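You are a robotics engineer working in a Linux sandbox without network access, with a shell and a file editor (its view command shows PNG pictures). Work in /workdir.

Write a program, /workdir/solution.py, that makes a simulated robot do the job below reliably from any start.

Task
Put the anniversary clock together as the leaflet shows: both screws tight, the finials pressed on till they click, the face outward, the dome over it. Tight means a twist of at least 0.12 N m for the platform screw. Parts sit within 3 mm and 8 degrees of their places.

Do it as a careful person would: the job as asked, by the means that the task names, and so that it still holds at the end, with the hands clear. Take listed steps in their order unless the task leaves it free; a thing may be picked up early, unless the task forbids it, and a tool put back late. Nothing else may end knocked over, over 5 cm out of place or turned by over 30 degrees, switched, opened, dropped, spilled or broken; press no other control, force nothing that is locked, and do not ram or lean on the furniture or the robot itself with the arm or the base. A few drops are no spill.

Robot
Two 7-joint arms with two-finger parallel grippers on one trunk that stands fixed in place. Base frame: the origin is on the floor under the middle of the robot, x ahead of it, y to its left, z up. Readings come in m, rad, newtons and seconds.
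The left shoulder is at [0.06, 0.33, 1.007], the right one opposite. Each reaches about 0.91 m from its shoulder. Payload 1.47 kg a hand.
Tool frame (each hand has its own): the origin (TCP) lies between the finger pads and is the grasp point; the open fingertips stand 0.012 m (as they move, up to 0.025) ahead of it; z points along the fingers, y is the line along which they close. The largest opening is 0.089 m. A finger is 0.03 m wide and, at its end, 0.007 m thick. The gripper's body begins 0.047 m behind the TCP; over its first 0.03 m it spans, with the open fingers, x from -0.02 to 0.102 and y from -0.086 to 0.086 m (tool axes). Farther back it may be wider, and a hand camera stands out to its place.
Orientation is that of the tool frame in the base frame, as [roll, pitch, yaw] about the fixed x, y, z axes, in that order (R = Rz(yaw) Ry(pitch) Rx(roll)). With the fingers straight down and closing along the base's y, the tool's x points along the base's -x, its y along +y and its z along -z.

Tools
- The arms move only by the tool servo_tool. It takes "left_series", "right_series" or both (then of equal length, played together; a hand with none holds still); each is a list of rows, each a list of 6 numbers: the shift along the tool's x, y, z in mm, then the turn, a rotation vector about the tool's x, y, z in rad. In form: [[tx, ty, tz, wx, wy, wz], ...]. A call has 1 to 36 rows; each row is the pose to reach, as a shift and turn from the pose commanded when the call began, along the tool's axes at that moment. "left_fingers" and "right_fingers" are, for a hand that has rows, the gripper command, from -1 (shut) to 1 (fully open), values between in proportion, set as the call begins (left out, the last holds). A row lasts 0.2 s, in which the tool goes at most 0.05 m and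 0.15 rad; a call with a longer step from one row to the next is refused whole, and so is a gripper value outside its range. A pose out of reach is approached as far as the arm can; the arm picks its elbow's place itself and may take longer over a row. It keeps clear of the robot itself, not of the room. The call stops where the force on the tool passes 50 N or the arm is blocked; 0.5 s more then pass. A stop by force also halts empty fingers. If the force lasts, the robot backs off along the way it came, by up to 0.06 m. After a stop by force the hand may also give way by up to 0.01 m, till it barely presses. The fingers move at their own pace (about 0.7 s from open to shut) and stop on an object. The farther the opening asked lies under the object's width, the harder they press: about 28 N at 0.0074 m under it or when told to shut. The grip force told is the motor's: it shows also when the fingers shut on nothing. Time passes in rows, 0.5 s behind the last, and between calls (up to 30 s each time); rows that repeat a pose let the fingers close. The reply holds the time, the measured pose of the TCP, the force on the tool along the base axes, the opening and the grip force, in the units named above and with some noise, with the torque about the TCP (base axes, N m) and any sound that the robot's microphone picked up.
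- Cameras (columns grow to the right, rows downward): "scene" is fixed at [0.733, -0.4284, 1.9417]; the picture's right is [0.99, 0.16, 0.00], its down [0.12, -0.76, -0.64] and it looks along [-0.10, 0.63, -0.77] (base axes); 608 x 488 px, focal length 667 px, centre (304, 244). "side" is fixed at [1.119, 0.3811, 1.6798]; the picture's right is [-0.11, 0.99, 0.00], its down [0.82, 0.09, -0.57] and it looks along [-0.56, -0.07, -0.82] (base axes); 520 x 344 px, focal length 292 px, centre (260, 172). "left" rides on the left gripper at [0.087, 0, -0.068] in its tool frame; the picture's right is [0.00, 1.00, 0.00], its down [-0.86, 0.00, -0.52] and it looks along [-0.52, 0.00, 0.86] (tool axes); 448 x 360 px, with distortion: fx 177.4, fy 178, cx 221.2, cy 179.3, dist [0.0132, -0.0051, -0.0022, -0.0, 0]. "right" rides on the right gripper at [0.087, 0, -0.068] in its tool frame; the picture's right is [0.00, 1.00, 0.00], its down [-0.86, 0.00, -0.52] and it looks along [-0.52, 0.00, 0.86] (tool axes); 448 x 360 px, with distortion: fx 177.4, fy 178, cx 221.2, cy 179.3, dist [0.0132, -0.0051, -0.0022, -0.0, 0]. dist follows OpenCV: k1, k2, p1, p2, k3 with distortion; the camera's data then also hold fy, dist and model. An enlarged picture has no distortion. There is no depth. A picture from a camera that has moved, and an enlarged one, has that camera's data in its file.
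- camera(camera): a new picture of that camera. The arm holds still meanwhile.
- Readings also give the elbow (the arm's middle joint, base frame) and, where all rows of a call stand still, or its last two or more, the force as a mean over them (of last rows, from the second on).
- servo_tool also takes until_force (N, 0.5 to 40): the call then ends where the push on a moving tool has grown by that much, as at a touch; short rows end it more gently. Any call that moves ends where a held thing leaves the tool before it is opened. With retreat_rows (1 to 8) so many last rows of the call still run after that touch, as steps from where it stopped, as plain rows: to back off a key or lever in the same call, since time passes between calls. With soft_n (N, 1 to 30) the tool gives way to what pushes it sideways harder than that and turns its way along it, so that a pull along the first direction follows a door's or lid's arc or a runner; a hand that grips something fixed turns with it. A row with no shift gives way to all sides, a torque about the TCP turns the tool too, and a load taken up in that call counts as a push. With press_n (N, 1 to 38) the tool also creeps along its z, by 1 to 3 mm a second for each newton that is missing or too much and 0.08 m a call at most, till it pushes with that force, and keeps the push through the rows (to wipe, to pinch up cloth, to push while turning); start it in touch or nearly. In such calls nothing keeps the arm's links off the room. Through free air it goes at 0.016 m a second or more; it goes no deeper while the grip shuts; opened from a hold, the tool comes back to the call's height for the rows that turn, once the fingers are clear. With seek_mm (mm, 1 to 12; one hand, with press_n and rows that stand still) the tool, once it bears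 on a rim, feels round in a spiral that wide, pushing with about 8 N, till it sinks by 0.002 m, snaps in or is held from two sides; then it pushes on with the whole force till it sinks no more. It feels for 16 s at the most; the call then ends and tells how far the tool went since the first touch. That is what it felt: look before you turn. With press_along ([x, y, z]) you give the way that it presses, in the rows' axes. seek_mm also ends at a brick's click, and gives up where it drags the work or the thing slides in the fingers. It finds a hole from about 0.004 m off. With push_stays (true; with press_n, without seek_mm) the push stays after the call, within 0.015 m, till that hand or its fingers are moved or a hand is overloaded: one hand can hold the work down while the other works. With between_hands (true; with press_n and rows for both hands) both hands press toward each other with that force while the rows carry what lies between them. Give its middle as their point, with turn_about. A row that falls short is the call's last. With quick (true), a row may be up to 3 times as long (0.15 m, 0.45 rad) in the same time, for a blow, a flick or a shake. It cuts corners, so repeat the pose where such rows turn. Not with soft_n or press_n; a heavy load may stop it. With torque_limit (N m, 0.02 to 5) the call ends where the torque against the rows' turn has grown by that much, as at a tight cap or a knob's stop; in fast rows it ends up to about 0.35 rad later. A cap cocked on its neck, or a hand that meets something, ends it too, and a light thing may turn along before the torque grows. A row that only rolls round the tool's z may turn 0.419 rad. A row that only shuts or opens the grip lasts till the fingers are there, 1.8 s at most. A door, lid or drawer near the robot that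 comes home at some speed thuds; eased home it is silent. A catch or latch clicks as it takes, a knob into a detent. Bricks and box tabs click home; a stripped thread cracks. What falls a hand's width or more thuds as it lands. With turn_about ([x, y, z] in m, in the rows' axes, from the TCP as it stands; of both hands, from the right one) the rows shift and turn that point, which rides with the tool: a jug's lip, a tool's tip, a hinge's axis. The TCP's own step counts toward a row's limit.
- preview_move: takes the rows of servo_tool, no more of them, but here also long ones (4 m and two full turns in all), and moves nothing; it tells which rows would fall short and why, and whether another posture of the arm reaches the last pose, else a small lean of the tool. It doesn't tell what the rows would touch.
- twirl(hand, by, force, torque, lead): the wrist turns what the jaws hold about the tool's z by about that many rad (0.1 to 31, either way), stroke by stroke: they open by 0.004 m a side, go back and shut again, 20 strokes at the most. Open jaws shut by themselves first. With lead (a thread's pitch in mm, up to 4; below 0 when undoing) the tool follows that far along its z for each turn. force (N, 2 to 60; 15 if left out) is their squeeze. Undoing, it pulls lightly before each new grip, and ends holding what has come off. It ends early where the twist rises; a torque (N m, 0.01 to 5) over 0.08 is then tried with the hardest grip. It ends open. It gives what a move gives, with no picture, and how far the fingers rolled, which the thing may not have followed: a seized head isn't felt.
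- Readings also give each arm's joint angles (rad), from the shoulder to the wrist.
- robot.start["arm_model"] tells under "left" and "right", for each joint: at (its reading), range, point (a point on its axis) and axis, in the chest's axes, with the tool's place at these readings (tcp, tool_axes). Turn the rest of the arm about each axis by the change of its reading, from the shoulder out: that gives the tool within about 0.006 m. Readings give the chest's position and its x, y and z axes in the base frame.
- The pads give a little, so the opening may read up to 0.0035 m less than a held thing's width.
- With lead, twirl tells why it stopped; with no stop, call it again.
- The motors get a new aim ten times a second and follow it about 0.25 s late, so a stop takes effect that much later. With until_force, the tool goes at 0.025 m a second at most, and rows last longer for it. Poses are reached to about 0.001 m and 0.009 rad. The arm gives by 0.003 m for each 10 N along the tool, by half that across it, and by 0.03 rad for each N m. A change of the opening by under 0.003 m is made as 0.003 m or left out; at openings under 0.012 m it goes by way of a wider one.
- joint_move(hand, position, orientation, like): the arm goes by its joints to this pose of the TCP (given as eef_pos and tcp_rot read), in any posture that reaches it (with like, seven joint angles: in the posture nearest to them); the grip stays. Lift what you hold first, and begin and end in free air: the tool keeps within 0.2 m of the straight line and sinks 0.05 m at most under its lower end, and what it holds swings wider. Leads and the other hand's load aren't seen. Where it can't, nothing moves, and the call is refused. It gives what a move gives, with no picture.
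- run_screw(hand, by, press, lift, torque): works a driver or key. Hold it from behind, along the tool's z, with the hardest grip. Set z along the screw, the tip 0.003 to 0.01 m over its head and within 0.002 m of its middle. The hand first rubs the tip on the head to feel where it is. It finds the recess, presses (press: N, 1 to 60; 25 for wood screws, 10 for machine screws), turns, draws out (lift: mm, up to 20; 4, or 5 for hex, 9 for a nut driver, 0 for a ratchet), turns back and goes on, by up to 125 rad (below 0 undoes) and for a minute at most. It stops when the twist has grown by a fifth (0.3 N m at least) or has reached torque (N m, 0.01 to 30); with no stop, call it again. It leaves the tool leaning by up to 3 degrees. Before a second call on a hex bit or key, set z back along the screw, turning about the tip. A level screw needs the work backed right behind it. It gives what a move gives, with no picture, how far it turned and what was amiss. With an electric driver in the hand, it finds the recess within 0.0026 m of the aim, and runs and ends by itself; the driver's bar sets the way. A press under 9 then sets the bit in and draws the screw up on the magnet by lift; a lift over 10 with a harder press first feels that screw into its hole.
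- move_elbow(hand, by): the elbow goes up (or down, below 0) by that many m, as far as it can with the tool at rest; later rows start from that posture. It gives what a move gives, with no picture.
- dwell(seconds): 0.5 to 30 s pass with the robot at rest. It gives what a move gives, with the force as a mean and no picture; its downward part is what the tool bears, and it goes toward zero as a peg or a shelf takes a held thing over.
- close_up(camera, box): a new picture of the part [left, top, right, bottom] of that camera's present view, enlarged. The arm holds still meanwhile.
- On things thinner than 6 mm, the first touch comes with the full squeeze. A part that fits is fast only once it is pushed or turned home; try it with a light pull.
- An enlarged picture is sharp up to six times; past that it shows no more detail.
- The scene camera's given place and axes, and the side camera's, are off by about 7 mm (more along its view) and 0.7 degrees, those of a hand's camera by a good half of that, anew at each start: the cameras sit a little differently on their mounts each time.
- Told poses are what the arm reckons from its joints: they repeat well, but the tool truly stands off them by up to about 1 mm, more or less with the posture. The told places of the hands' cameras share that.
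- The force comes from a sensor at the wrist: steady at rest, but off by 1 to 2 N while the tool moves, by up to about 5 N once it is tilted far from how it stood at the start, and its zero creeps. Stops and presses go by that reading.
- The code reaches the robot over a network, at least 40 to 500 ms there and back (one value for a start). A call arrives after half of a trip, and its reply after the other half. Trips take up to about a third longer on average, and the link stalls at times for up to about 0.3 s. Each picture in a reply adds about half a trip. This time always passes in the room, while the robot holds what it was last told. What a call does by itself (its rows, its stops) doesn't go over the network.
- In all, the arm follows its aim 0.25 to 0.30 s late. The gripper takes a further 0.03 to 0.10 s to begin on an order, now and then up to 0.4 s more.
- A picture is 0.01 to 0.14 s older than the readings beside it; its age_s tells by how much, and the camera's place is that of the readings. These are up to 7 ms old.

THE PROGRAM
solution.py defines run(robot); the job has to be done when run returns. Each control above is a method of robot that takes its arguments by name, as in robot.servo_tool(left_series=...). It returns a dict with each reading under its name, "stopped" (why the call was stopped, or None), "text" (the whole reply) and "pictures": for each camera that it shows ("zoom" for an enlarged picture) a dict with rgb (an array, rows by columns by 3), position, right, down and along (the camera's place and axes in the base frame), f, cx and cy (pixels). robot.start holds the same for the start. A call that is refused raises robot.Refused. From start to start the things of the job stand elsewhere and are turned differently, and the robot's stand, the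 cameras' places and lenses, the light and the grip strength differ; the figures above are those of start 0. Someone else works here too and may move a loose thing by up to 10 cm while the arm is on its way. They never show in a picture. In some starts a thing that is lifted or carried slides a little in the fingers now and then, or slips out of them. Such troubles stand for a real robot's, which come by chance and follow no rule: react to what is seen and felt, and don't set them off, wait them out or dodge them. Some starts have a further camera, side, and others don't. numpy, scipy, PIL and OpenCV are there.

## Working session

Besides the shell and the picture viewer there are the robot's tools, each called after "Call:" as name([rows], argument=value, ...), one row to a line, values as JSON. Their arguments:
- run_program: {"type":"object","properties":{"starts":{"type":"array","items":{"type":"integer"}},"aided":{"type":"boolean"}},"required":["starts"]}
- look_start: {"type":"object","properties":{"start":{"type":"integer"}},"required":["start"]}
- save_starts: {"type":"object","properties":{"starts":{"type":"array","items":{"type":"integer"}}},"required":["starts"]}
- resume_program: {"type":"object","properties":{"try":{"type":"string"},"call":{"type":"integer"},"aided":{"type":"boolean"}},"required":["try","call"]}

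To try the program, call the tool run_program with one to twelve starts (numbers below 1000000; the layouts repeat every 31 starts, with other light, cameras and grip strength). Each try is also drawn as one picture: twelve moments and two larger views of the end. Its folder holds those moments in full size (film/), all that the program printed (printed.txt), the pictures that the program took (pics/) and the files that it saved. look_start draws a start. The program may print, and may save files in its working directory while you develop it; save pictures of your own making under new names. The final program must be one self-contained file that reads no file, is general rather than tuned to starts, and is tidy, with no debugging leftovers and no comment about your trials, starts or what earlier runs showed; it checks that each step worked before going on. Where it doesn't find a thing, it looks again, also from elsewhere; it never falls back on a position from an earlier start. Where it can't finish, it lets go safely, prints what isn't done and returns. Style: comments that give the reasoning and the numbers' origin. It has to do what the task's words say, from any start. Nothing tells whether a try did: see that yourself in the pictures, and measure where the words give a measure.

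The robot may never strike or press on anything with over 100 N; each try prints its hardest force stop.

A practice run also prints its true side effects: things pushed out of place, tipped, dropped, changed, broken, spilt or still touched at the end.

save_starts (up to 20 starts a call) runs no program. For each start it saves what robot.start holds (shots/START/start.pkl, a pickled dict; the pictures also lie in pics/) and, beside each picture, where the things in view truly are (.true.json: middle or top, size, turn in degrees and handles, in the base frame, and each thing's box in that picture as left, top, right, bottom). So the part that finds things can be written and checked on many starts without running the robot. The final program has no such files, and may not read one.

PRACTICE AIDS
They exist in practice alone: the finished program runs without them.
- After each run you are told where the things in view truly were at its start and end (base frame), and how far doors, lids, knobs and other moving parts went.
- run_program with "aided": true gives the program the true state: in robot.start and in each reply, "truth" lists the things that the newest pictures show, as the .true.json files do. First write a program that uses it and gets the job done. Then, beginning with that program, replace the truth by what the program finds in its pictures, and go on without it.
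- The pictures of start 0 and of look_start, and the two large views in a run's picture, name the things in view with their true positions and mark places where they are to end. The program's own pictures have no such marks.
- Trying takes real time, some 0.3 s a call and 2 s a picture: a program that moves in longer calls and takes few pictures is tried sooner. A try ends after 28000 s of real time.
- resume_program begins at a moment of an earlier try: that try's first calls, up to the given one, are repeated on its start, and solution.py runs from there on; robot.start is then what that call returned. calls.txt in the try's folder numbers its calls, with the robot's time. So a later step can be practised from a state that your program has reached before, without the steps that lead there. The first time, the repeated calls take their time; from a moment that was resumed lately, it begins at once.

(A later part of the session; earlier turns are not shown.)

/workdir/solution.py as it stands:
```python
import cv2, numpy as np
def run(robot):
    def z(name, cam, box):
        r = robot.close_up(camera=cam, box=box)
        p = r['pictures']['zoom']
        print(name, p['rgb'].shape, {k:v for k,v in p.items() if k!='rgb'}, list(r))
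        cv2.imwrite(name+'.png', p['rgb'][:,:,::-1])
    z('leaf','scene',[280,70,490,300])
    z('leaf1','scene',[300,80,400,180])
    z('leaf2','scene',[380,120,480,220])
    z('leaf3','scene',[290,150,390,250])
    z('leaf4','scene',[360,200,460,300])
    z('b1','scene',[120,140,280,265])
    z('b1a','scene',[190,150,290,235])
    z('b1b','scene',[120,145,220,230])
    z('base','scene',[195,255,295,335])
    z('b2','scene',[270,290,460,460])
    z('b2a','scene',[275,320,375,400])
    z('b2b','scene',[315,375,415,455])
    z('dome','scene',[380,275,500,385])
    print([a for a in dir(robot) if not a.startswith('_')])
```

View /tmp/a.png

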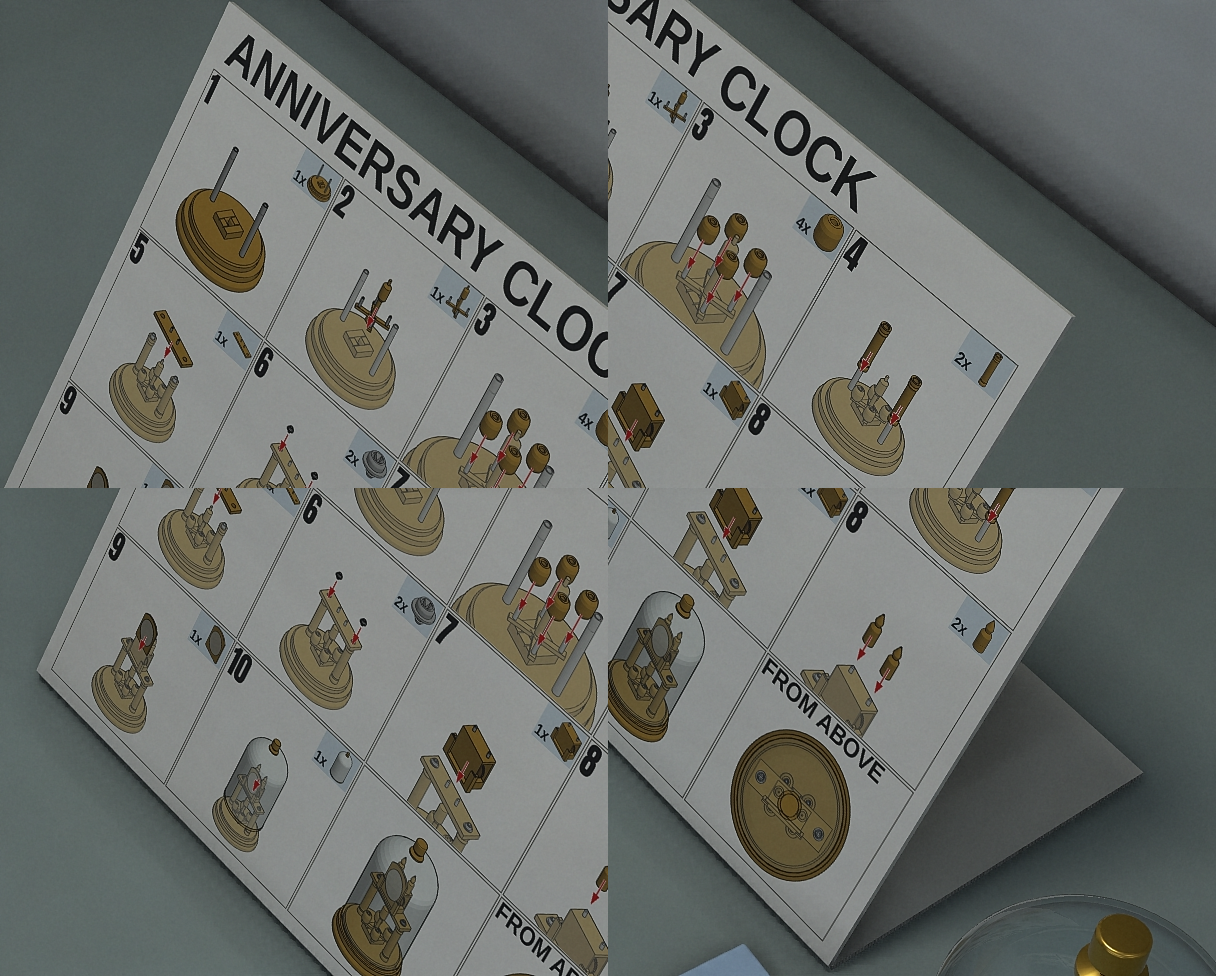

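View /tmp/b.png

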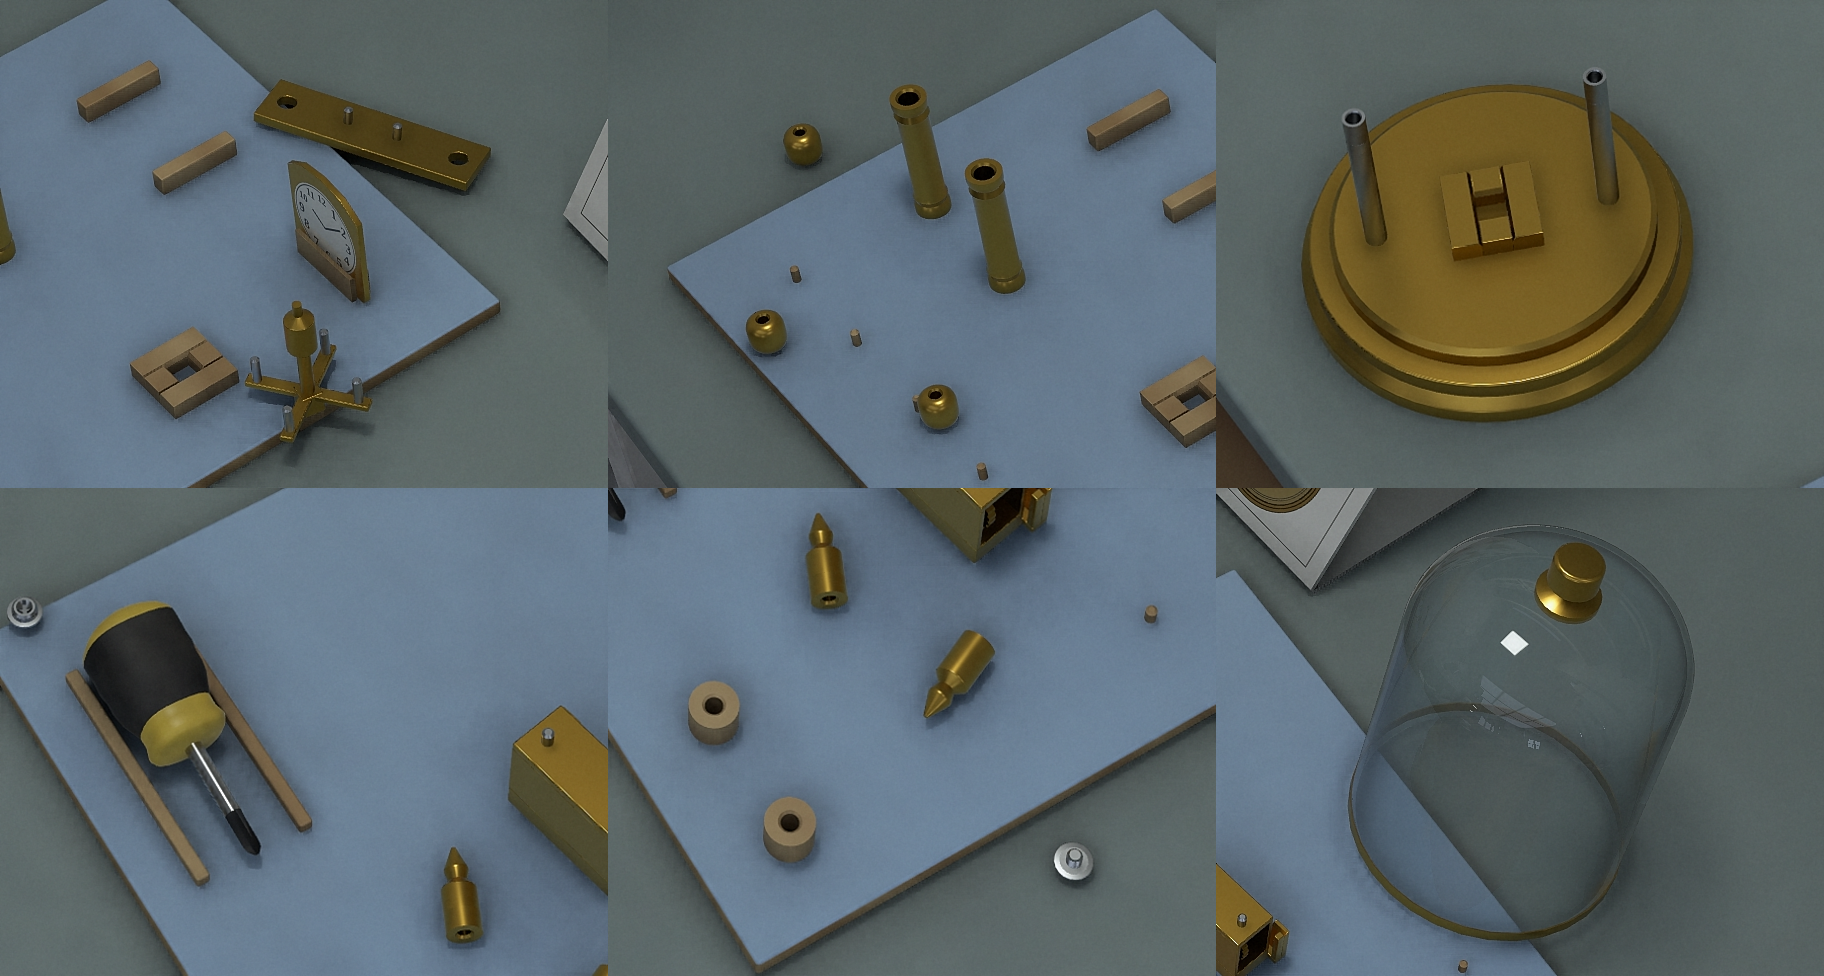

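```bash
cd /workdir; python3 - <<'E'
import json,glob,pickle,numpy as np
for i in range(20):
    T={}
    for f in sorted(glob.glob(f'shots/{i}/pics/*.true.json')):
        for t in json.load(open(f))['things']:
            T[(t['name'],tuple(t['centre']))]=t
    d=pickle.load(open(f'shots/{i}/start.pkl','rb'))
    print('==',i,list(d['pictures']),d['left_eef_pos'],d['right_eef_pos'],d['chest position'],d['pictures']['scene']['position'],d['pictures']['scene']['f'],d['pictures']['left']['f'])
    s=''
    for k,t in sorted(T.items()):
        s+=f"{t['name'].replace('pendulum ','').replace('clock ','')} {t['centre'][0]:.2f},{t['centre'][1]:.2f},{t['centre'][2]:.3f} y{t['yaw']:.0f} t{t['tilt']}; "
    print(s)
E
```

```text
== 0 ['scene', 'right', 'left', 'side'] [0.0684, 0.7301, 1.0878] [0.3904, 0.0314, 1.0659] [0.0, 0.0001, 1.0069] [ 0.733  -0.4284  1.9417] 667.3 177.4
clear dome 0.88,0.32,0.843 y105 t5; base 0.45,0.40,0.788 y-159 t0; face 0.40,0.69,0.776 y-42 t0; movement 0.75,0.24,0.769 y140 t0; finial 0.71,0.21,0.754 y15 t90; finial 0.76,0.17,0.754 y-30 t90; pendulum 0.41,0.61,0.779 y-142 t0; board 0.29,0.67,0.751 y-42 t0; weight 0.14,0.75,0.748 y-90 t0; weight 0.16,0.63,0.756 y125 t0; weight 0.24,0.60,0.756 y95 t0; weight 0.32,0.53,0.756 y62 t0; pillar 0.20,0.72,0.781 y-42 t0; pillar 0.25,0.68,0.781 y-42 t0; platform 0.40,0.77,0.752 y-13 t8; platform screw 0.80,0.12,0.744 y11 t180; 
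== 1 ['scene', 'right', 'left', 'side'] [0.4093, 0.2161, 1.0906] [0.4395, -0.146, 1.0543] [-0.0002, -0.0, 1.0071] [ 0.5119 -0.6451  1.515 ] 482.5 177.4
clear dome 0.72,-0.16,0.845 y-113 t0; base 0.60,0.03,0.788 y75 t0; face 0.77,0.32,0.776 y-90 t0; movement 0.66,-0.34,0.769 y31 t0; finial 0.80,-0.32,0.754 y-61 t90; finial 0.87,-0.17,0.746 y114 t90; pendulum 0.70,0.23,0.771 y-103 t0; weight 0.55,0.40,0.756 y38 t0; weight 0.56,0.46,0.756 y-72 t0; weight 0.64,0.37,0.756 y-66 t0; weight 0.69,0.45,0.756 y-96 t0; pillar 0.66,0.42,0.781 y-90 t0; pillar 0.66,0.48,0.781 y-90 t0; platform 0.75,0.48,0.762 y-68 t10; platform screw 0.54,-0.29,0.744 y162 t0; platform screw 0.58,-0.23,0.752 y109 t0; 
== 2 ['scene', 'right', 'left', 'side'] [0.5383, 0.3163, 1.011] [0.4306, -0.1698, 1.0683] [-0.0001, 0.0001, 1.007] [ 0.5494 -0.6097  1.5227] 553.6 177.4
clear dome 0.79,-0.24,0.845 y-4 t0; base 0.60,0.12,0.788 y-167 t0; face 0.74,0.30,0.776 y-104 t0; movement 0.65,-0.25,0.769 y-172 t0; finial 0.60,-0.22,0.754 y2 t90; finial 0.66,-0.33,0.754 y1 t90; pendulum 0.80,0.24,0.771 y49 t1; weight 0.55,0.30,0.756 y14 t0; weight 0.56,0.43,0.756 y-85 t0; weight 0.61,0.40,0.756 y30 t0; weight 0.67,0.52,0.756 y-28 t0; pillar 0.67,0.43,0.781 y-104 t0; pillar 0.68,0.48,0.781 y-104 t0; platform 0.77,0.39,0.764 y-160 t0; platform screw 0.58,-0.09,0.744 y170 t180; platform screw 0.69,-0.11,0.752 y61 t0; 
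== 3 ['scene', 'right', 'left', 'side'] [0.5419, 0.3128, 1.0131] [0.3735, -0.1182, 1.081] [0.0001, 0.0001, 1.0068] [ 0.304  -0.4221  1.6716] 523.8 177.4
clear dome 0.77,-0.18,0.845 y151 t0; base 0.60,0.04,0.788 y95 t0; face 0.77,0.32,0.776 y-90 t0; movement 0.73,-0.34,0.769 y-12 t0; finial 0.64,-0.24,0.754 y-58 t90; finial 0.76,-0.30,0.754 y97 t90; pendulum 0.72,0.32,0.778 y-89 t23; weight 0.54,0.38,0.748 y-177 t0; weight 0.62,0.34,0.756 y115 t0; weight 0.63,0.45,0.756 y88 t0; weight 0.64,0.51,0.756 y87 t0; pillar 0.66,0.42,0.781 y-90 t0; pillar 0.66,0.48,0.781 y-90 t0; platform 0.76,0.47,0.764 y139 t12; platform screw 0.58,-0.09,0.752 y-141 t0; platform screw 0.58,-0.31,0.752 y108 t46; 
== 4 ['scene', 'right', 'left', 'side'] [0.4131, 0.2673, 1.0941] [0.4425, -0.136, 1.0051] [0.0, -0.0, 1.0069] [-0.0165  0.0113  1.5019] 232.1 177.4
clear dome 0.77,-0.11,0.845 y-82 t0; base 0.67,0.17,0.788 y78 t0; face 0.77,0.41,0.776 y-90 t0; movement 0.60,-0.23,0.769 y-84 t0; finial 0.60,-0.13,0.754 y-3 t90; finial 0.65,-0.21,0.754 y55 t90; pendulum 0.66,0.44,0.778 y103 t23; weight 0.54,0.43,0.748 y111 t0; weight 0.55,0.47,0.756 y30 t0; weight 0.57,0.64,0.748 y-36 t0; weight 0.60,0.60,0.756 y-27 t0; pillar 0.66,0.52,0.781 y-90 t0; pillar 0.66,0.58,0.781 y-90 t0; platform 0.77,0.56,0.764 y-81 t0; platform screw 0.67,-0.25,0.752 y-120 t0; stubby screwdriver 0.56,-0.06,0.764 y-89 t0; 
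== 5 ['scene', 'right', 'left', 'side'] [0.4163, 0.202, 1.0397] [0.4393, -0.1453, 1.0189] [-0.0001, 0.0, 1.007] [ 0.5717 -0.5358  1.7247] 559.8 177.4
clear dome 0.72,-0.18,0.845 y-90 t0; base 0.64,0.08,0.788 y-54 t0; face 0.76,0.33,0.776 y-88 t0; movement 0.81,-0.34,0.769 y92 t0; finial 0.58,-0.34,0.754 y155 t90; finial 0.75,-0.28,0.754 y73 t90; pendulum 0.79,0.23,0.771 y54 t0; weight 0.55,0.24,0.748 y-17 t0; weight 0.56,0.52,0.756 y21 t0; weight 0.58,0.37,0.756 y-42 t0; weight 0.63,0.52,0.756 y162 t0; pillar 0.65,0.49,0.781 y-88 t0; pillar 0.65,0.43,0.781 y-88 t0; platform 0.82,0.45,0.752 y-133 t7; platform screw 0.54,-0.33,0.744 y-109 t0; platform screw 0.63,-0.15,0.752 y31 t0; 
== 6 ['scene', 'right', 'left', 'side'] [0.4294, 0.1726, 1.0391] [0.4417, -0.1382, 0.995] [-0.0, 0.0001, 1.0071] [ 0.3525 -1.0288  2.1725] 670.4 177.4
clear dome 0.72,-0.18,0.845 y-90 t0; base 0.68,0.08,0.788 y23 t0; face 0.77,0.32,0.776 y-90 t0; movement 0.83,-0.29,0.766 y-160 t10; finial 0.68,-0.27,0.754 y-24 t90; finial 0.83,-0.18,0.746 y-68 t90; pendulum 0.77,0.23,0.771 y121 t1; weight 0.54,0.24,0.748 y-131 t0; weight 0.59,0.46,0.756 y-9 t0; weight 0.62,0.26,0.756 y-170 t0; weight 0.76,0.50,0.756 y-59 t0; pillar 0.66,0.42,0.781 y-90 t0; pillar 0.66,0.48,0.781 y-90 t0; platform 0.70,0.46,0.754 y94 t0; platform screw 0.57,-0.37,0.744 y-24 t0; stubby screwdriver 0.59,-0.16,0.764 y-90 t0; 
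== 7 ['scene', 'right', 'left', 'side'] [0.483, 0.2292, 0.9963] [0.3819, -0.5683, 1.087] [0.0001, -0.0001, 1.007] [ 0.3185 -0.8085  1.5716] 640.4 177.4
clear dome 0.85,-0.27,0.841 y-4 t4; base 0.65,0.12,0.788 y-79 t0; face 0.77,0.32,0.776 y-90 t0; movement 0.66,-0.20,0.769 y9 t0; finial 0.59,-0.33,0.754 y161 t90; finial 0.70,-0.30,0.754 y-129 t90; pendulum 0.68,0.35,0.779 y163 t0; weight 0.52,0.27,0.748 y88 t90; weight 0.54,0.43,0.748 y-158 t0; weight 0.55,0.36,0.756 y3 t0; weight 0.62,0.47,0.756 y34 t0; pillar 0.66,0.42,0.781 y-90 t0; pillar 0.66,0.48,0.781 y-90 t0; platform 0.81,0.38,0.754 y-173 t0; platform screw 0.59,-0.10,0.744 y34 t45; platform screw 0.76,-0.15,0.752 y-94 t0; 
== 8 ['scene', 'right', 'left', 'side'] [0.4388, 0.1474, 1.0062] [0.3752, -0.1109, 1.085] [0.0002, 0.0, 1.0068] [ 0.4287 -0.5789  1.577 ] 508.1 177.4
clear dome 0.72,-0.18,0.845 y-90 t0; base 0.64,0.11,0.788 y91 t0; face 0.77,0.32,0.776 y-90 t0; movement 0.81,-0.31,0.769 y94 t0; finial 0.60,-0.24,0.754 y13 t90; finial 0.74,-0.27,0.754 y32 t90; pendulum 0.68,0.30,0.780 y-90 t0; weight 0.54,0.24,0.748 y78 t0; weight 0.55,0.32,0.756 y-127 t0; weight 0.60,0.27,0.756 y6 t0; weight 0.63,0.36,0.756 y1 t0; pillar 0.66,0.42,0.781 y-90 t0; pillar 0.66,0.48,0.781 y-90 t0; platform 0.72,0.47,0.754 y-113 t0; platform screw 0.56,-0.37,0.744 y152 t0; platform screw 0.72,-0.37,0.744 y60 t180; 
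== 9 ['scene', 'right', 'left', 'side'] [0.427, 0.1787, 1.0429] [0.4421, -0.2249, 0.9964] [0.0001, 0.0002, 1.0071] [ 0.127  -0.581   1.9472] 670.4 177.4
clear dome 0.75,-0.17,0.845 y-176 t0; base 0.65,0.08,0.788 y-40 t0; face 0.77,0.32,0.776 y-90 t0; movement 0.70,-0.27,0.769 y-174 t0; finial 0.60,-0.29,0.754 y106 t90; finial 0.86,-0.23,0.746 y-157 t90; pendulum 0.69,0.23,0.770 y-99 t23; weight 0.54,0.29,0.751 y-159 t39; weight 0.58,0.54,0.748 y73 t0; weight 0.62,0.24,0.748 y-15 t90; weight 0.62,0.51,0.756 y-86 t0; pillar 0.66,0.42,0.781 y-90 t0; pillar 0.66,0.48,0.781 y-90 t0; platform 0.78,0.49,0.754 y139 t0; platform screw 0.59,-0.37,0.744 y-176 t180; platform screw 0.74,-0.36,0.744 y-125 t0; 
== 10 ['scene', 'right', 'left', 'side'] [0.5646, 0.317, 1.0175] [0.448, -0.1162, 0.9848] [0.0001, -0.0002, 1.0071] [ 0.0115 -0.6089  1.0791] 637.9 177.4
clear dome 0.72,-0.18,0.845 y-91 t0; base 0.60,0.06,0.788 y-109 t0; face 0.77,0.32,0.776 y-90 t0; movement 0.86,-0.24,0.761 y114 t0; finial 0.69,-0.30,0.754 y3 t90; finial 0.78,-0.27,0.754 y172 t90; pendulum 0.70,0.26,0.779 y80 t0; weight 0.56,0.39,0.756 y5 t0; weight 0.57,0.24,0.748 y-85 t0; weight 0.57,0.29,0.756 y-134 t0; weight 0.69,0.49,0.756 y-180 t0; pillar 0.66,0.42,0.781 y-90 t0; pillar 0.66,0.48,0.781 y-90 t0; platform 0.69,0.34,0.758 y151 t17; platform screw 0.67,-0.07,0.745 y74 t20; platform screw 0.68,-0.35,0.752 y-124 t0; 
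== 11 ['scene', 'right', 'left', 'side'] [0.427, 0.1788, 1.0745] [0.4396, -0.145, 0.9954] [0.0001, -0.0001, 1.007] [ 0.4287 -0.5527  1.5267] 573.1 177.4
clear dome 0.73,-0.16,0.845 y-85 t0; base 0.61,0.07,0.788 y94 t0; face 0.77,0.31,0.776 y-91 t0; movement 0.66,-0.29,0.769 y-85 t0; finial 0.60,-0.29,0.754 y-17 t90; finial 0.76,-0.28,0.754 y81 t90; pendulum 0.80,0.24,0.771 y-156 t2; weight 0.54,0.28,0.748 y158 t0; weight 0.62,0.23,0.748 y-6 t90; weight 0.63,0.28,0.756 y-51 t0; weight 0.64,0.47,0.756 y-80 t0; pillar 0.67,0.41,0.781 y-91 t0; pillar 0.67,0.47,0.781 y-91 t0; platform 0.81,0.42,0.758 y38 t12; platform screw 0.55,-0.27,0.744 y153 t180; stubby screwdriver 0.59,-0.15,0.764 y-85 t0; 
== 12 ['scene', 'right', 'left', 'side'] [0.421, 0.1943, 1.0626] [0.4453, -0.1267, 1.0545] [-0.0001, 0.0001, 1.0069] [ 0.3505 -0.6496  1.3774] 545.8 177.4
clear dome 0.77,-0.17,0.845 y-166 t0; base 0.66,0.07,0.788 y108 t0; face 0.77,0.32,0.776 y-90 t0; movement 0.67,-0.31,0.769 y163 t0; finial 0.67,-0.24,0.754 y60 t90; finial 0.74,-0.30,0.754 y-100 t90; pendulum 0.67,0.27,0.779 y1 t1; weight 0.54,0.50,0.748 y-53 t0; weight 0.56,0.28,0.756 y69 t0; weight 0.65,0.36,0.756 y74 t0; weight 0.69,0.54,0.748 y51 t0; pillar 0.66,0.42,0.781 y-90 t0; pillar 0.66,0.48,0.781 y-90 t0; platform 0.81,0.46,0.757 y-160 t15; platform screw 0.57,-0.07,0.744 y-169 t0; platform screw 0.67,-0.08,0.744 y-32 t0; 
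== 13 ['scene', 'right', 'left', 'side'] [0.0687, 0.7298, 1.0947] [0.3846, 0.0724, 1.0797] [-0.0001, -0.0002, 1.0071] [ 0.7129 -0.1827  1.6211] 422.3 177.4
clear dome 0.75,0.34,0.845 y-18 t0; base 0.41,0.44,0.788 y-156 t0; face 0.39,0.68,0.776 y-45 t0; movement 0.74,0.17,0.769 y-45 t0; finial 0.69,0.20,0.754 y26 t90; finial 0.87,0.31,0.746 y-120 t90; pendulum 0.38,0.63,0.779 y60 t0; board 0.28,0.68,0.751 y-45 t0; weight 0.15,0.63,0.756 y116 t0; weight 0.18,0.68,0.756 y171 t0; weight 0.26,0.62,0.756 y-25 t0; weight 0.30,0.53,0.756 y74 t0; pillar 0.20,0.72,0.781 y-45 t0; pillar 0.24,0.68,0.781 y-45 t0; platform 0.40,0.73,0.754 y-48 t0; stubby screwdriver 0.60,0.23,0.764 y-45 t0; 
== 14 ['scene', 'right', 'left', 'side'] [0.3293, 0.6261, 1.0576] [0.5986, -0.2232, 0.9884] [0.0001, 0.0001, 1.007] [ 1.0258 -0.3269  1.7159] 407.2 177.4
clear dome 0.69,-0.18,0.845 y-89 t0; base 0.64,0.10,0.788 y-12 t0; face 0.77,0.32,0.776 y-90 t0; movement 0.87,-0.21,0.761 y28 t0; finial 0.69,-0.31,0.754 y-169 t90; finial 0.74,-0.32,0.754 y22 t90; pendulum 0.70,0.23,0.771 y69 t1; weight 0.54,0.53,0.748 y69 t0; weight 0.62,0.53,0.748 y126 t0; weight 0.69,0.52,0.756 y-101 t0; pillar 0.66,0.42,0.781 y-90 t0; pillar 0.66,0.48,0.781 y-90 t0; platform 0.82,0.47,0.753 y160 t7; platform screw 0.54,-0.21,0.744 y-136 t0; platform screw 0.54,-0.17,0.744 y100 t0; stubby screwdriver 0.59,-0.16,0.764 y-90 t0; 
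== 15 ['scene', 'right', 'left', 'side'] [0.4071, 0.2203, 1.0592] [0.3657, -0.1385, 1.0853] [-0.0001, 0.0003, 1.007] [ 0.3123 -0.4038  1.7353] 483.5 177.4
clear dome 0.88,-0.33,0.841 y12 t4; base 0.63,0.10,0.788 y85 t0; face 0.75,0.32,0.776 y-90 t0; movement 0.66,-0.32,0.769 y-176 t0; finial 0.69,-0.27,0.754 y-24 t90; finial 0.71,-0.14,0.754 y-89 t90; pendulum 0.79,0.23,0.771 y23 t0; weight 0.55,0.33,0.756 y96 t0; weight 0.59,0.53,0.756 y20 t0; weight 0.61,0.29,0.756 y-121 t0; weight 0.63,0.53,0.756 y-88 t0; pillar 0.65,0.43,0.781 y-90 t0; pillar 0.65,0.49,0.781 y-90 t0; platform 0.74,0.41,0.764 y13 t22; platform screw 0.54,-0.29,0.744 y-120 t46; stubby screwdriver 0.62,-0.14,0.764 y-92 t0; 
== 16 ['scene', 'right', 'left', 'side'] [0.431, 0.1691, 1.0188] [0.438, -0.1504, 1.0361] [0.0001, -0.0001, 1.0072] [0.4708 0.6231 1.6159] 466.5 177.4
clear dome 0.72,-0.18,0.845 y-90 t0; base 0.67,0.07,0.788 y-78 t0; face 0.77,0.32,0.776 y-90 t0; movement 0.77,-0.30,0.769 y-12 t0; finial 0.64,-0.25,0.754 y38 t90; finial 0.85,-0.22,0.746 y89 t90; pendulum 0.79,0.23,0.771 y-6 t0; weight 0.57,0.28,0.756 y-172 t0; weight 0.60,0.34,0.756 y169 t0; weight 0.61,0.43,0.756 y61 t0; weight 0.65,0.35,0.756 y-119 t0; pillar 0.66,0.42,0.781 y-90 t0; pillar 0.66,0.48,0.781 y-90 t0; platform 0.78,0.41,0.763 y-169 t16; platform screw 0.57,-0.36,0.744 y34 t0; stubby screwdriver 0.59,-0.16,0.764 y-90 t0; 
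== 17 ['scene', 'right', 'left', 'side'] [0.415, 0.2052, 1.0861] [0.4504, -0.1073, 1.0012] [-0.0001, -0.0001, 1.007] [ 0.4142 -0.5228  1.6606] 448.6 177.4
clear dome 0.75,-0.15,0.845 y-125 t0; base 0.65,0.09,0.788 y-135 t0; face 0.76,0.33,0.776 y-88 t0; movement 0.87,-0.29,0.761 y125 t0; finial 0.68,-0.32,0.754 y71 t90; finial 0.76,-0.29,0.754 y152 t90; pendulum 0.76,0.23,0.771 y-44 t0; weight 0.55,0.49,0.756 y-77 t0; weight 0.62,0.28,0.756 y127 t0; weight 0.65,0.37,0.756 y155 t0; weight 0.71,0.56,0.748 y5 t90; pillar 0.65,0.49,0.781 y-88 t0; pillar 0.66,0.43,0.781 y-88 t0; platform 0.83,0.39,0.750 y98 t13; platform screw 0.54,-0.10,0.744 y67 t180; platform screw 0.58,-0.36,0.744 y-77 t46; 
== 18 ['scene', 'right', 'left', 'side'] [0.0682, 0.7305, 1.0478] [0.5231, 0.023, 1.0234] [-0.0001, 0.0001, 1.0071] [ 0.4903 -0.6324  2.2264] 670.4 177.4
clear dome 0.79,0.39,0.843 y-132 t6; base 0.42,0.48,0.788 y-109 t0; face 0.34,0.73,0.776 y-43 t0; movement 0.72,0.27,0.769 y-10 t0; finial 0.65,0.24,0.754 y118 t90; finial 0.66,0.21,0.754 y131 t90; pendulum 0.36,0.61,0.771 y33 t0; board 0.23,0.71,0.751 y-43 t0; weight 0.09,0.74,0.756 y157 t0; weight 0.13,0.64,0.756 y-40 t0; weight 0.26,0.60,0.756 y79 t0; pillar 0.15,0.76,0.781 y-43 t0; pillar 0.19,0.72,0.781 y-43 t0; platform 0.29,0.86,0.753 y5 t7; platform screw 0.59,0.39,0.752 y115 t0; platform screw 0.65,0.12,0.744 y130 t0; 
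== 19 ['scene', 'right', 'left', 'side'] [0.5463, 0.3162, 1.0315] [0.419, -0.1962, 1.0685] [-0.0, 0.0002, 1.0071] [ 0.5032 -0.6263  1.5821] 507.9 177.4
clear dome 0.72,-0.18,0.845 y-90 t0; base 0.67,0.10,0.788 y-2 t0; face 0.77,0.32,0.776 y-90 t0; movement 0.87,-0.23,0.761 y-145 t0; finial 0.63,-0.24,0.754 y75 t90; finial 0.76,-0.29,0.754 y-169 t90; pendulum 0.68,0.23,0.771 y-175 t0; weight 0.56,0.43,0.756 y51 t0; weight 0.58,0.28,0.756 y118 t0; weight 0.60,0.52,0.756 y-137 t0; weight 0.74,0.54,0.748 y113 t0; pillar 0.66,0.42,0.781 y-90 t0; pillar 0.66,0.48,0.781 y-90 t0; platform 0.80,0.40,0.758 y-23 t13; platform screw 0.56,-0.38,0.744 y144 t180; platform screw 0.59,-0.35,0.752 y-33 t0; 
```

View /tmp/m6.png

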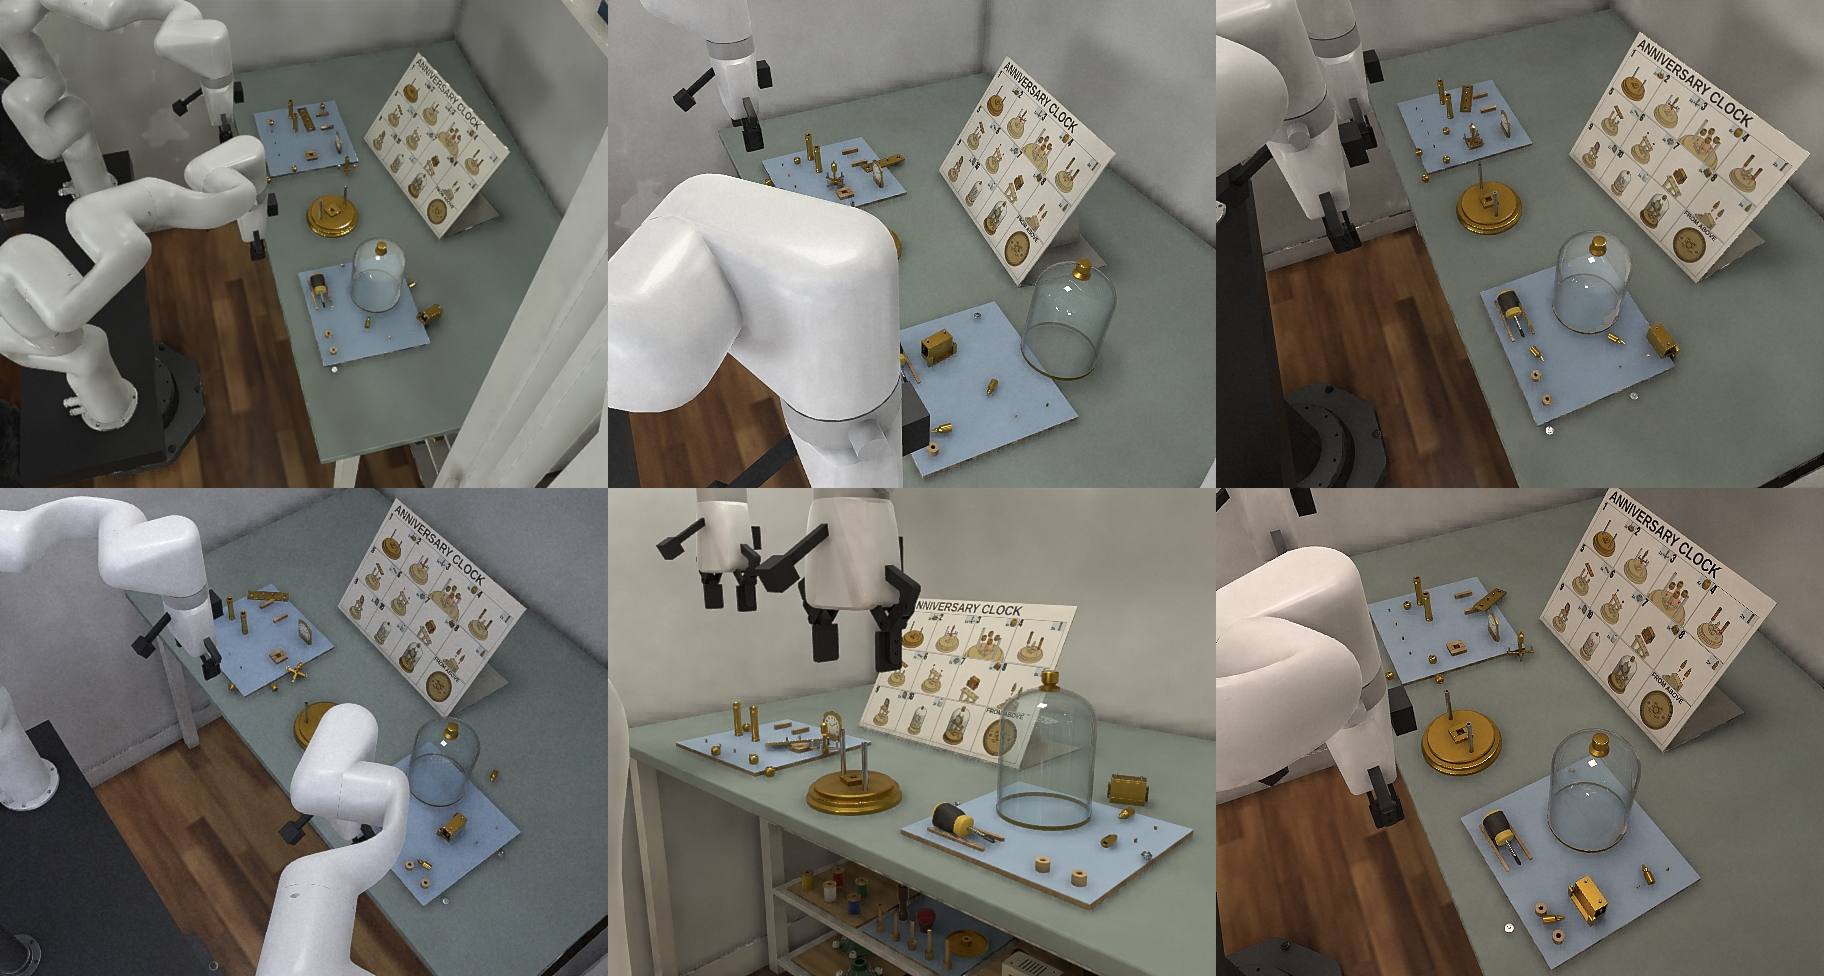

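View /tmp/m12.png

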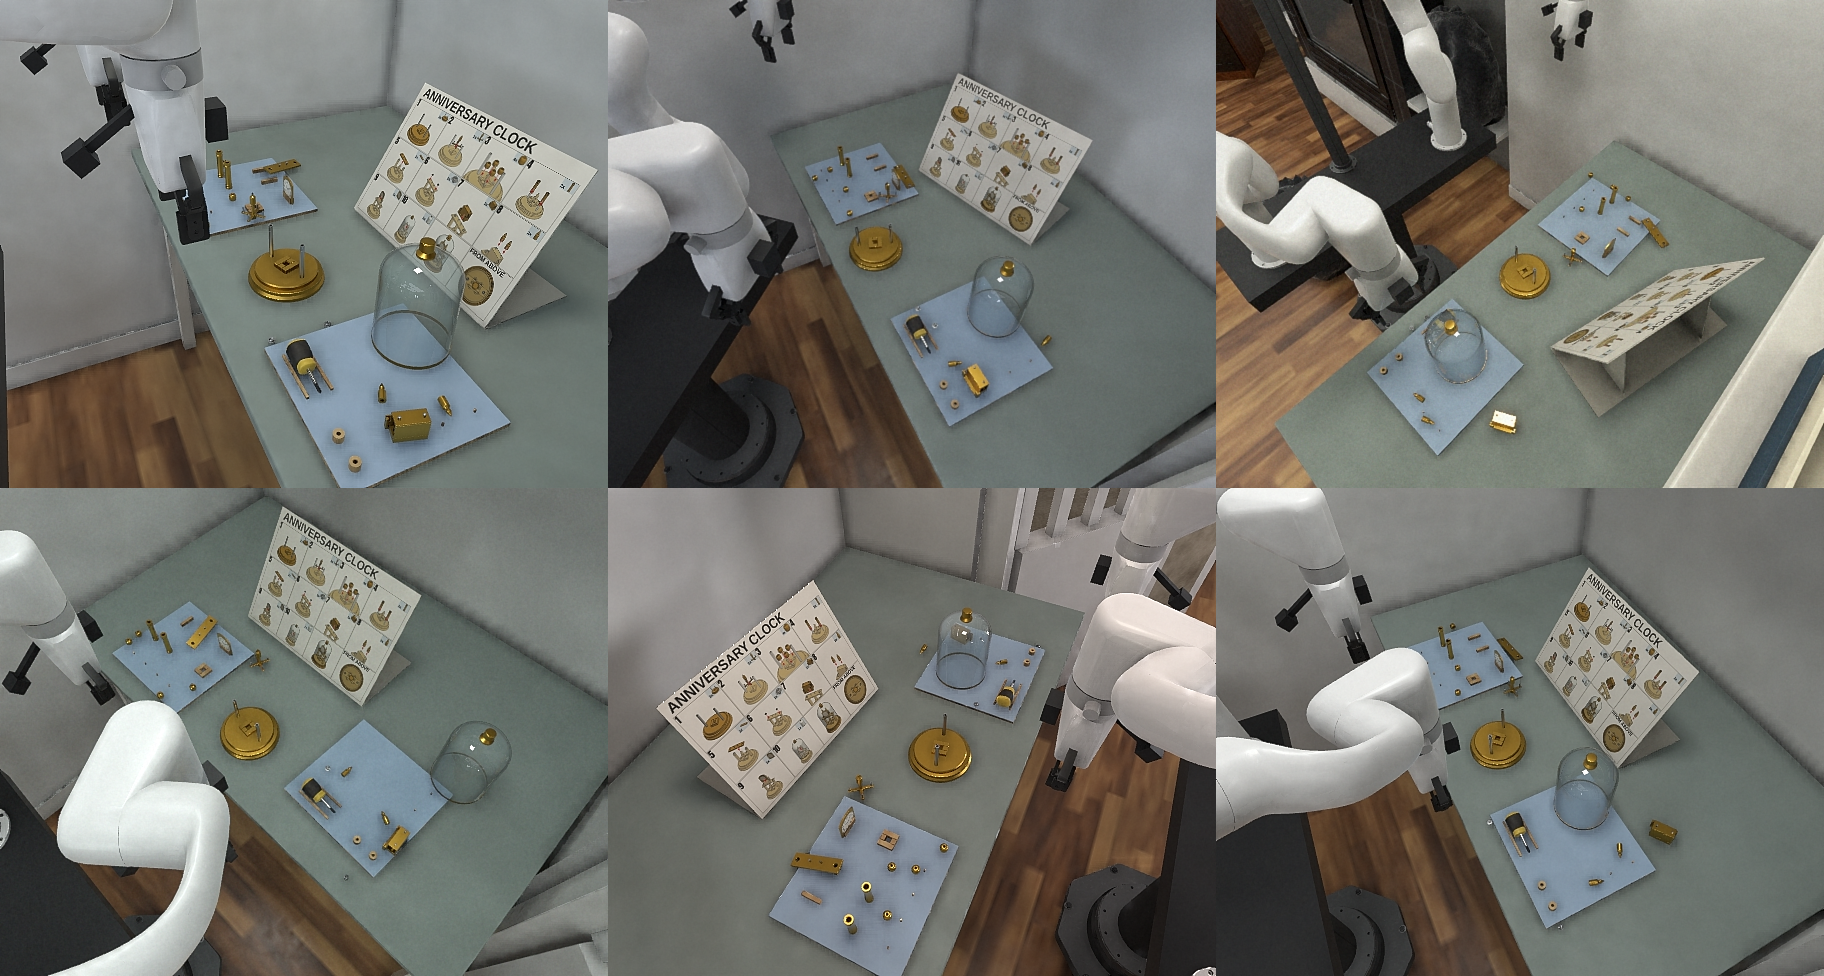

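```bash
mkdir -p /workdir/dev; cd /workdir; cat > dev/x0.py <<'E'
import cv2, numpy as np, time, pickle
from scipy.spatial.transform import Rotation as Rot
def T_of(r,h):
    T=np.eye(4); T[:3,:3]=Rot.from_euler('xyz',r[h+'_tcp_rot']).as_matrix(); T[:3,3]=r[h+'_eef_pos']; return T
def pose(p,yaw=0,tilt=0):
    # yaw: direction the camera looks towards; tilt>0: fingers point outward (camera up)
    T=np.eye(4); T[:3,:3]=(Rot.from_euler('z',yaw)*Rot.from_euler('y',-tilt)).as_matrix()@np.diag([-1,1,-1]); T[:3,3]=p; return T
class B:
    def __init__(s,robot): s.r=robot; s.last=robot.start; s.n=0
    def go(s,h,T,fing=None,step=0.045,**kw):
        D=np.linalg.inv(T_of(s.last,h))@T
        t=D[:3,3]; w=Rot.from_matrix(D[:3,:3]).as_rotvec()
        n=int(max(1,np.ceil(np.linalg.norm(t)/step),np.ceil(np.linalg.norm(w)/0.14)))
        rows=[list(map(float,np.r_[t*1000,w]*(i+1)/n)) for i in range(n)]
        a={h+'_series':rows}
        if fing is not None: a[h+'_fingers']=fing
        t0=time.time()
        s.last=s.r.servo_tool(**a,**kw)
        E=np.linalg.inv(T)@T_of(s.last,h)
        print('go',h,n,'err',np.round(E[:3,3]*1000,2),np.round(Rot.from_matrix(E[:3,:3]).as_rotvec(),4),s.last['stopped'],list(s.last.get('pictures',{})),'t',s.last['t'],'real %.1f'%(time.time()-t0))
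        return s.last
    def zoom(s,h,P,size,name):
        T=T_of(s.last,h); c=s.r.start['pictures'][h]
        q=np.linalg.inv(T)@np.r_[P,1]; q=q[:3]-[0.087,0,-0.068]
        x,y,z=q[1],q@[-0.8567,0,-0.5157],q@[-0.5157,0,0.8567]
        u,v=c['cx']+c['f']*x/z,c['cy']+c['f']*y/z; w=max(size*c['f']/z/2,30)
        t0=time.time()
        r=s.r.close_up(camera=h,box=[int(u-w*1.244),int(v-w),int(u+w*1.244),int(v+w)])
        p=r['pictures']['zoom']; p['T']=T; p['truth']=r.get('truth'); 
        pickle.dump(p,open(name+'.pkl','wb')); cv2.imwrite(name+'.png',p['rgb'][:,:,::-1])
        print('zoom',name,p['rgb'].shape,p['f'],'real %.1f'%(time.time()-t0))
E
cat dev/x0.py > solution.py; cat >> solution.py <<'E'
def run(robot):
    b=B(robot)
    tr={}
    for t in robot.start['truth']: tr.setdefault(t['name'],[]).append(t)
    b.go('right',pose([0.44,-0.30,1.05]))
    base=np.array(tr['clock base'][0]['centre'])
    r=b.go('left',pose(base+[-0.03,0,0.13]))
    print(r['text'])
    b.go('left',pose(base+[-0.03,0,0.13]))
    b.go('left',pose(base+[-0.03,0,0.13]))
    b.zoom('left',base,0.16,'base0')
    b.zoom('left',base+[0,0,-0.015],0.05,'base1')
    t0=time.time(); r=robot.camera(camera='left'); print(time.time()-t0, r['text'])
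    b.go('left',pose(base+[-0.03,0,0.13],0.8))
    b.go('left',pose(base+[-0.03,0,0.13],0.8))
    b.zoom('left',base,0.16,'base2')
    r=robot.dwell(seconds=0.5); print(r['text'])
    r=robot.preview_move(left_series=[[-200,0,0,0,0,0]]); print(r)
    for f in (0.5,0,-0.5,-0.8,-1):
        b.go('left',pose(base+[-0.03,0,0.13],0.8),f); print(b.last['left_gripper_width'])
        b.last=robot.dwell(seconds=0.5); print(b.last['left_gripper_width'],b.last['left_finger_force'])
E
```

```text
(no output)
```

Call:
run_program(starts=[1], aided=true)

```text
start 1: the program ran to its end; ended at 23 s after 22 calls; force stops 0; side effects: none; picture: runs/004_start1/film.png
truly, at the start (base frame, m): clock base middle [0.605, 0.03, 0.788], turned 75.0 degrees; pendulum middle [0.699, 0.225, 0.771], turned -103.0 degrees; pendulum weight middle [0.554, 0.402, 0.756], turned 38.0 degrees; pendulum weight middle [0.556, 0.458, 0.756], turned -72.0 degrees; pendulum weight middle [0.644, 0.371, 0.756], turned -66.0 degrees; pendulum weight middle [0.685, 0.451, 0.756], turned -96.0 degrees; pillar middle [0.66, 0.48, 0.781], turned -90.0 degrees; pillar middle [0.66, 0.42, 0.781], turned -90.0 degrees; platform middle [0.751, 0.485, 0.762], turned -68.0 degrees; clock movement middle [0.659, -0.34, 0.769], turned 31.0 degrees; clock face middle [0.765, 0.315, 0.776], turned -90.0 degrees; clear dome middle [0.721, -0.163, 0.845], turned -113.0 degrees; platform screw middle [0.58, -0.229, 0.752], turned 109.0 degrees; platform screw middle [0.539, -0.291, 0.744], turned 162.0 degrees; finial middle [0.8, -0.317, 0.754], turned -61.0 degrees; finial middle [0.868, -0.168, 0.746], turned 114.0 degrees
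truly, at the end (base frame, m): clock base middle [0.605, 0.03, 0.788], turned 75.0 degrees; pendulum middle [0.699, 0.225, 0.771], turned -103.0 degrees; pendulum weight middle [0.644, 0.371, 0.756], turned -66.0 degrees; pillar middle [0.66, 0.48, 0.781], turned -90.0 degrees; pillar middle [0.66, 0.42, 0.781], turned -90.0 degrees; platform middle [0.751, 0.485, 0.762], turned -68.0 degrees; clock movement middle [0.659, -0.34, 0.769], turned 31.0 degrees; clock face middle [0.765, 0.315, 0.776], turned -90.0 degrees; clear dome middle [0.721, -0.163, 0.845], turned -113.0 degrees; platform screw middle [0.58, -0.229, 0.752], turned 109.0 degrees; platform screw middle [0.539, -0.291, 0.744], turned 162.0 degrees; finial middle [0.8, -0.317, 0.754], turned -61.0 degrees; finial middle [0.868, -0.168, 0.746], turned 114.0 degrees; stubby screwdriver middle [0.59, -0.16, 0.764], turned -90.0 degrees; clock board middle [0.68, -0.22, 0.75], turned -90.0 degrees; pendulum board middle [0.68, 0.39, 0.751], turned -90.0 degrees
ndulum weight', 'centre': [0.554, 0.402, 0.756], 'size': [0.016, 0.016, 0.016], 'yaw': 38.0, 'tilt': 0, 'foot_top_z': [0.748, 0.764]}, {'name': 'pendulum weight', 'centre': [0.556, 0.458, 0.756], 'size': [0.016, 0.016, 0.016], 'yaw': -72.0, 'tilt': 0, 'foot_top_z': [0.748, 0.764]}, {'name': 'pendulum weight', 'centre': [0.644, 0.371, 0.756], 'size': [0.016, 0.016, 0.016], 'yaw': -66.0, 'tilt': 0, 'foot_top_z': [0.748, 0.764]}, {'name': 'pendulum weight', 'centre': [0.685, 0.451, 0.756], 'size': [0.016, 0.016, 0.016], 'yaw': -96.0, 'tilt': 0, 'foot_top_z': [0.748, 0.764]}, {'name': 'pillar', 'centre': [0.66, 0.48, 0.781], 'size': [0.015, 0.014, 0.066], 'yaw': -90.0, 'tilt': 0, 'foot_top_z': [0.748, 0.814]}, {'name': 'pillar', 'centre': [0.66, 0.42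, 0.781], 'size': [0.015, 0.014, 0.066], 'yaw': -90.0, 'tilt': 0, 'foot_top_z': [0.748, 0.814]}, {'name': 'platform', 'centre': [0.751, 0.485, 0.762], 'size': [0.104, 0.028, 0.013], 'yaw': -68.0, 'tilt': 10, 'foot_top_z': [0.746, 0.778]}, {'name': 'clock movement', 'centre': [0.659, -0.34, 0.769], 'size': [0.057, 0.029, 0.043], 'yaw': 31.0, 'tilt': 0, 'foot_top_z': [0.748, 0.791]}, {'name': 'clock face', 'centre': [0.765, 0.315, 0.776], 'size': [0.05, 0.003, 0.057], 'yaw': -90.0, 'tilt': 0, 'foot_top_z': [0.748, 0.805]}, {'name': 'clear dome', 'centre': [0.721, -0.163, 0.845], 'size': [0.127, 0.127, 0.194], 'yaw': -113.0, 'tilt': 0, 'foot_top_z': [0.748, 0.942]}, {'name': 'platform screw', 'centre': [0.58, -0.229, 0.752], 'size': [0.012, 0.012, 0.008], 'yaw': 109.0, 'tilt': 0, 'foot_top_z': [0.748, 0.756]}, {'name': 'platform screw', 'centre': [0.539, -0.291, 0.744], 'size': [0.012, 0.012, 0.008], 'yaw': 162.0, 'tilt': 0, 'foot_top_z': [0.74, 0.748]}, {'name': 'finial', 'centre': [0.8, -0.317, 0.754], 'size': [0.012, 0.012, 0.031], 'yaw': -61.0, 'tilt': 90, 'foot_top_z': [0.748, 0.76]}, {'name': 'finial', 'centre': [0.868, -0.168, 0.746], 'size': [0.012, 0.012, 0.031], 'yaw': 114.0, 'tilt': 90, 'foot_top_z': [0.74, 0.752]}], 'pictures': {}}
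go left 1 err [0.14 0.43 0.4 ] [-0.0006 -0.      0.0004] None [] t 13.0 real 0.6
0.0668
0.0668 0.1
go left 1 err [0.07 0.07 0.  ] [-0.0036 -0.007   0.0004] None [] t 15.5 real 0.8
0.0441
0.0441 0.1
go left 1 err [0.07 0.21 0.2 ] [0.0016 0.     0.0004] None [] t 17.5 real 0.6
0.022
0.022 0.0
go left 1 err [-0.    0.14  0.1 ] [0.0016 0.     0.0004] None [] t 20.0 real 0.6
0.008
0.008 0.0
go left 1 err [-0.    0.14  0.  ] [0.0016 0.     0.0004] None [] t 22.0 real 0.5
0.0
0.0 22.5
```

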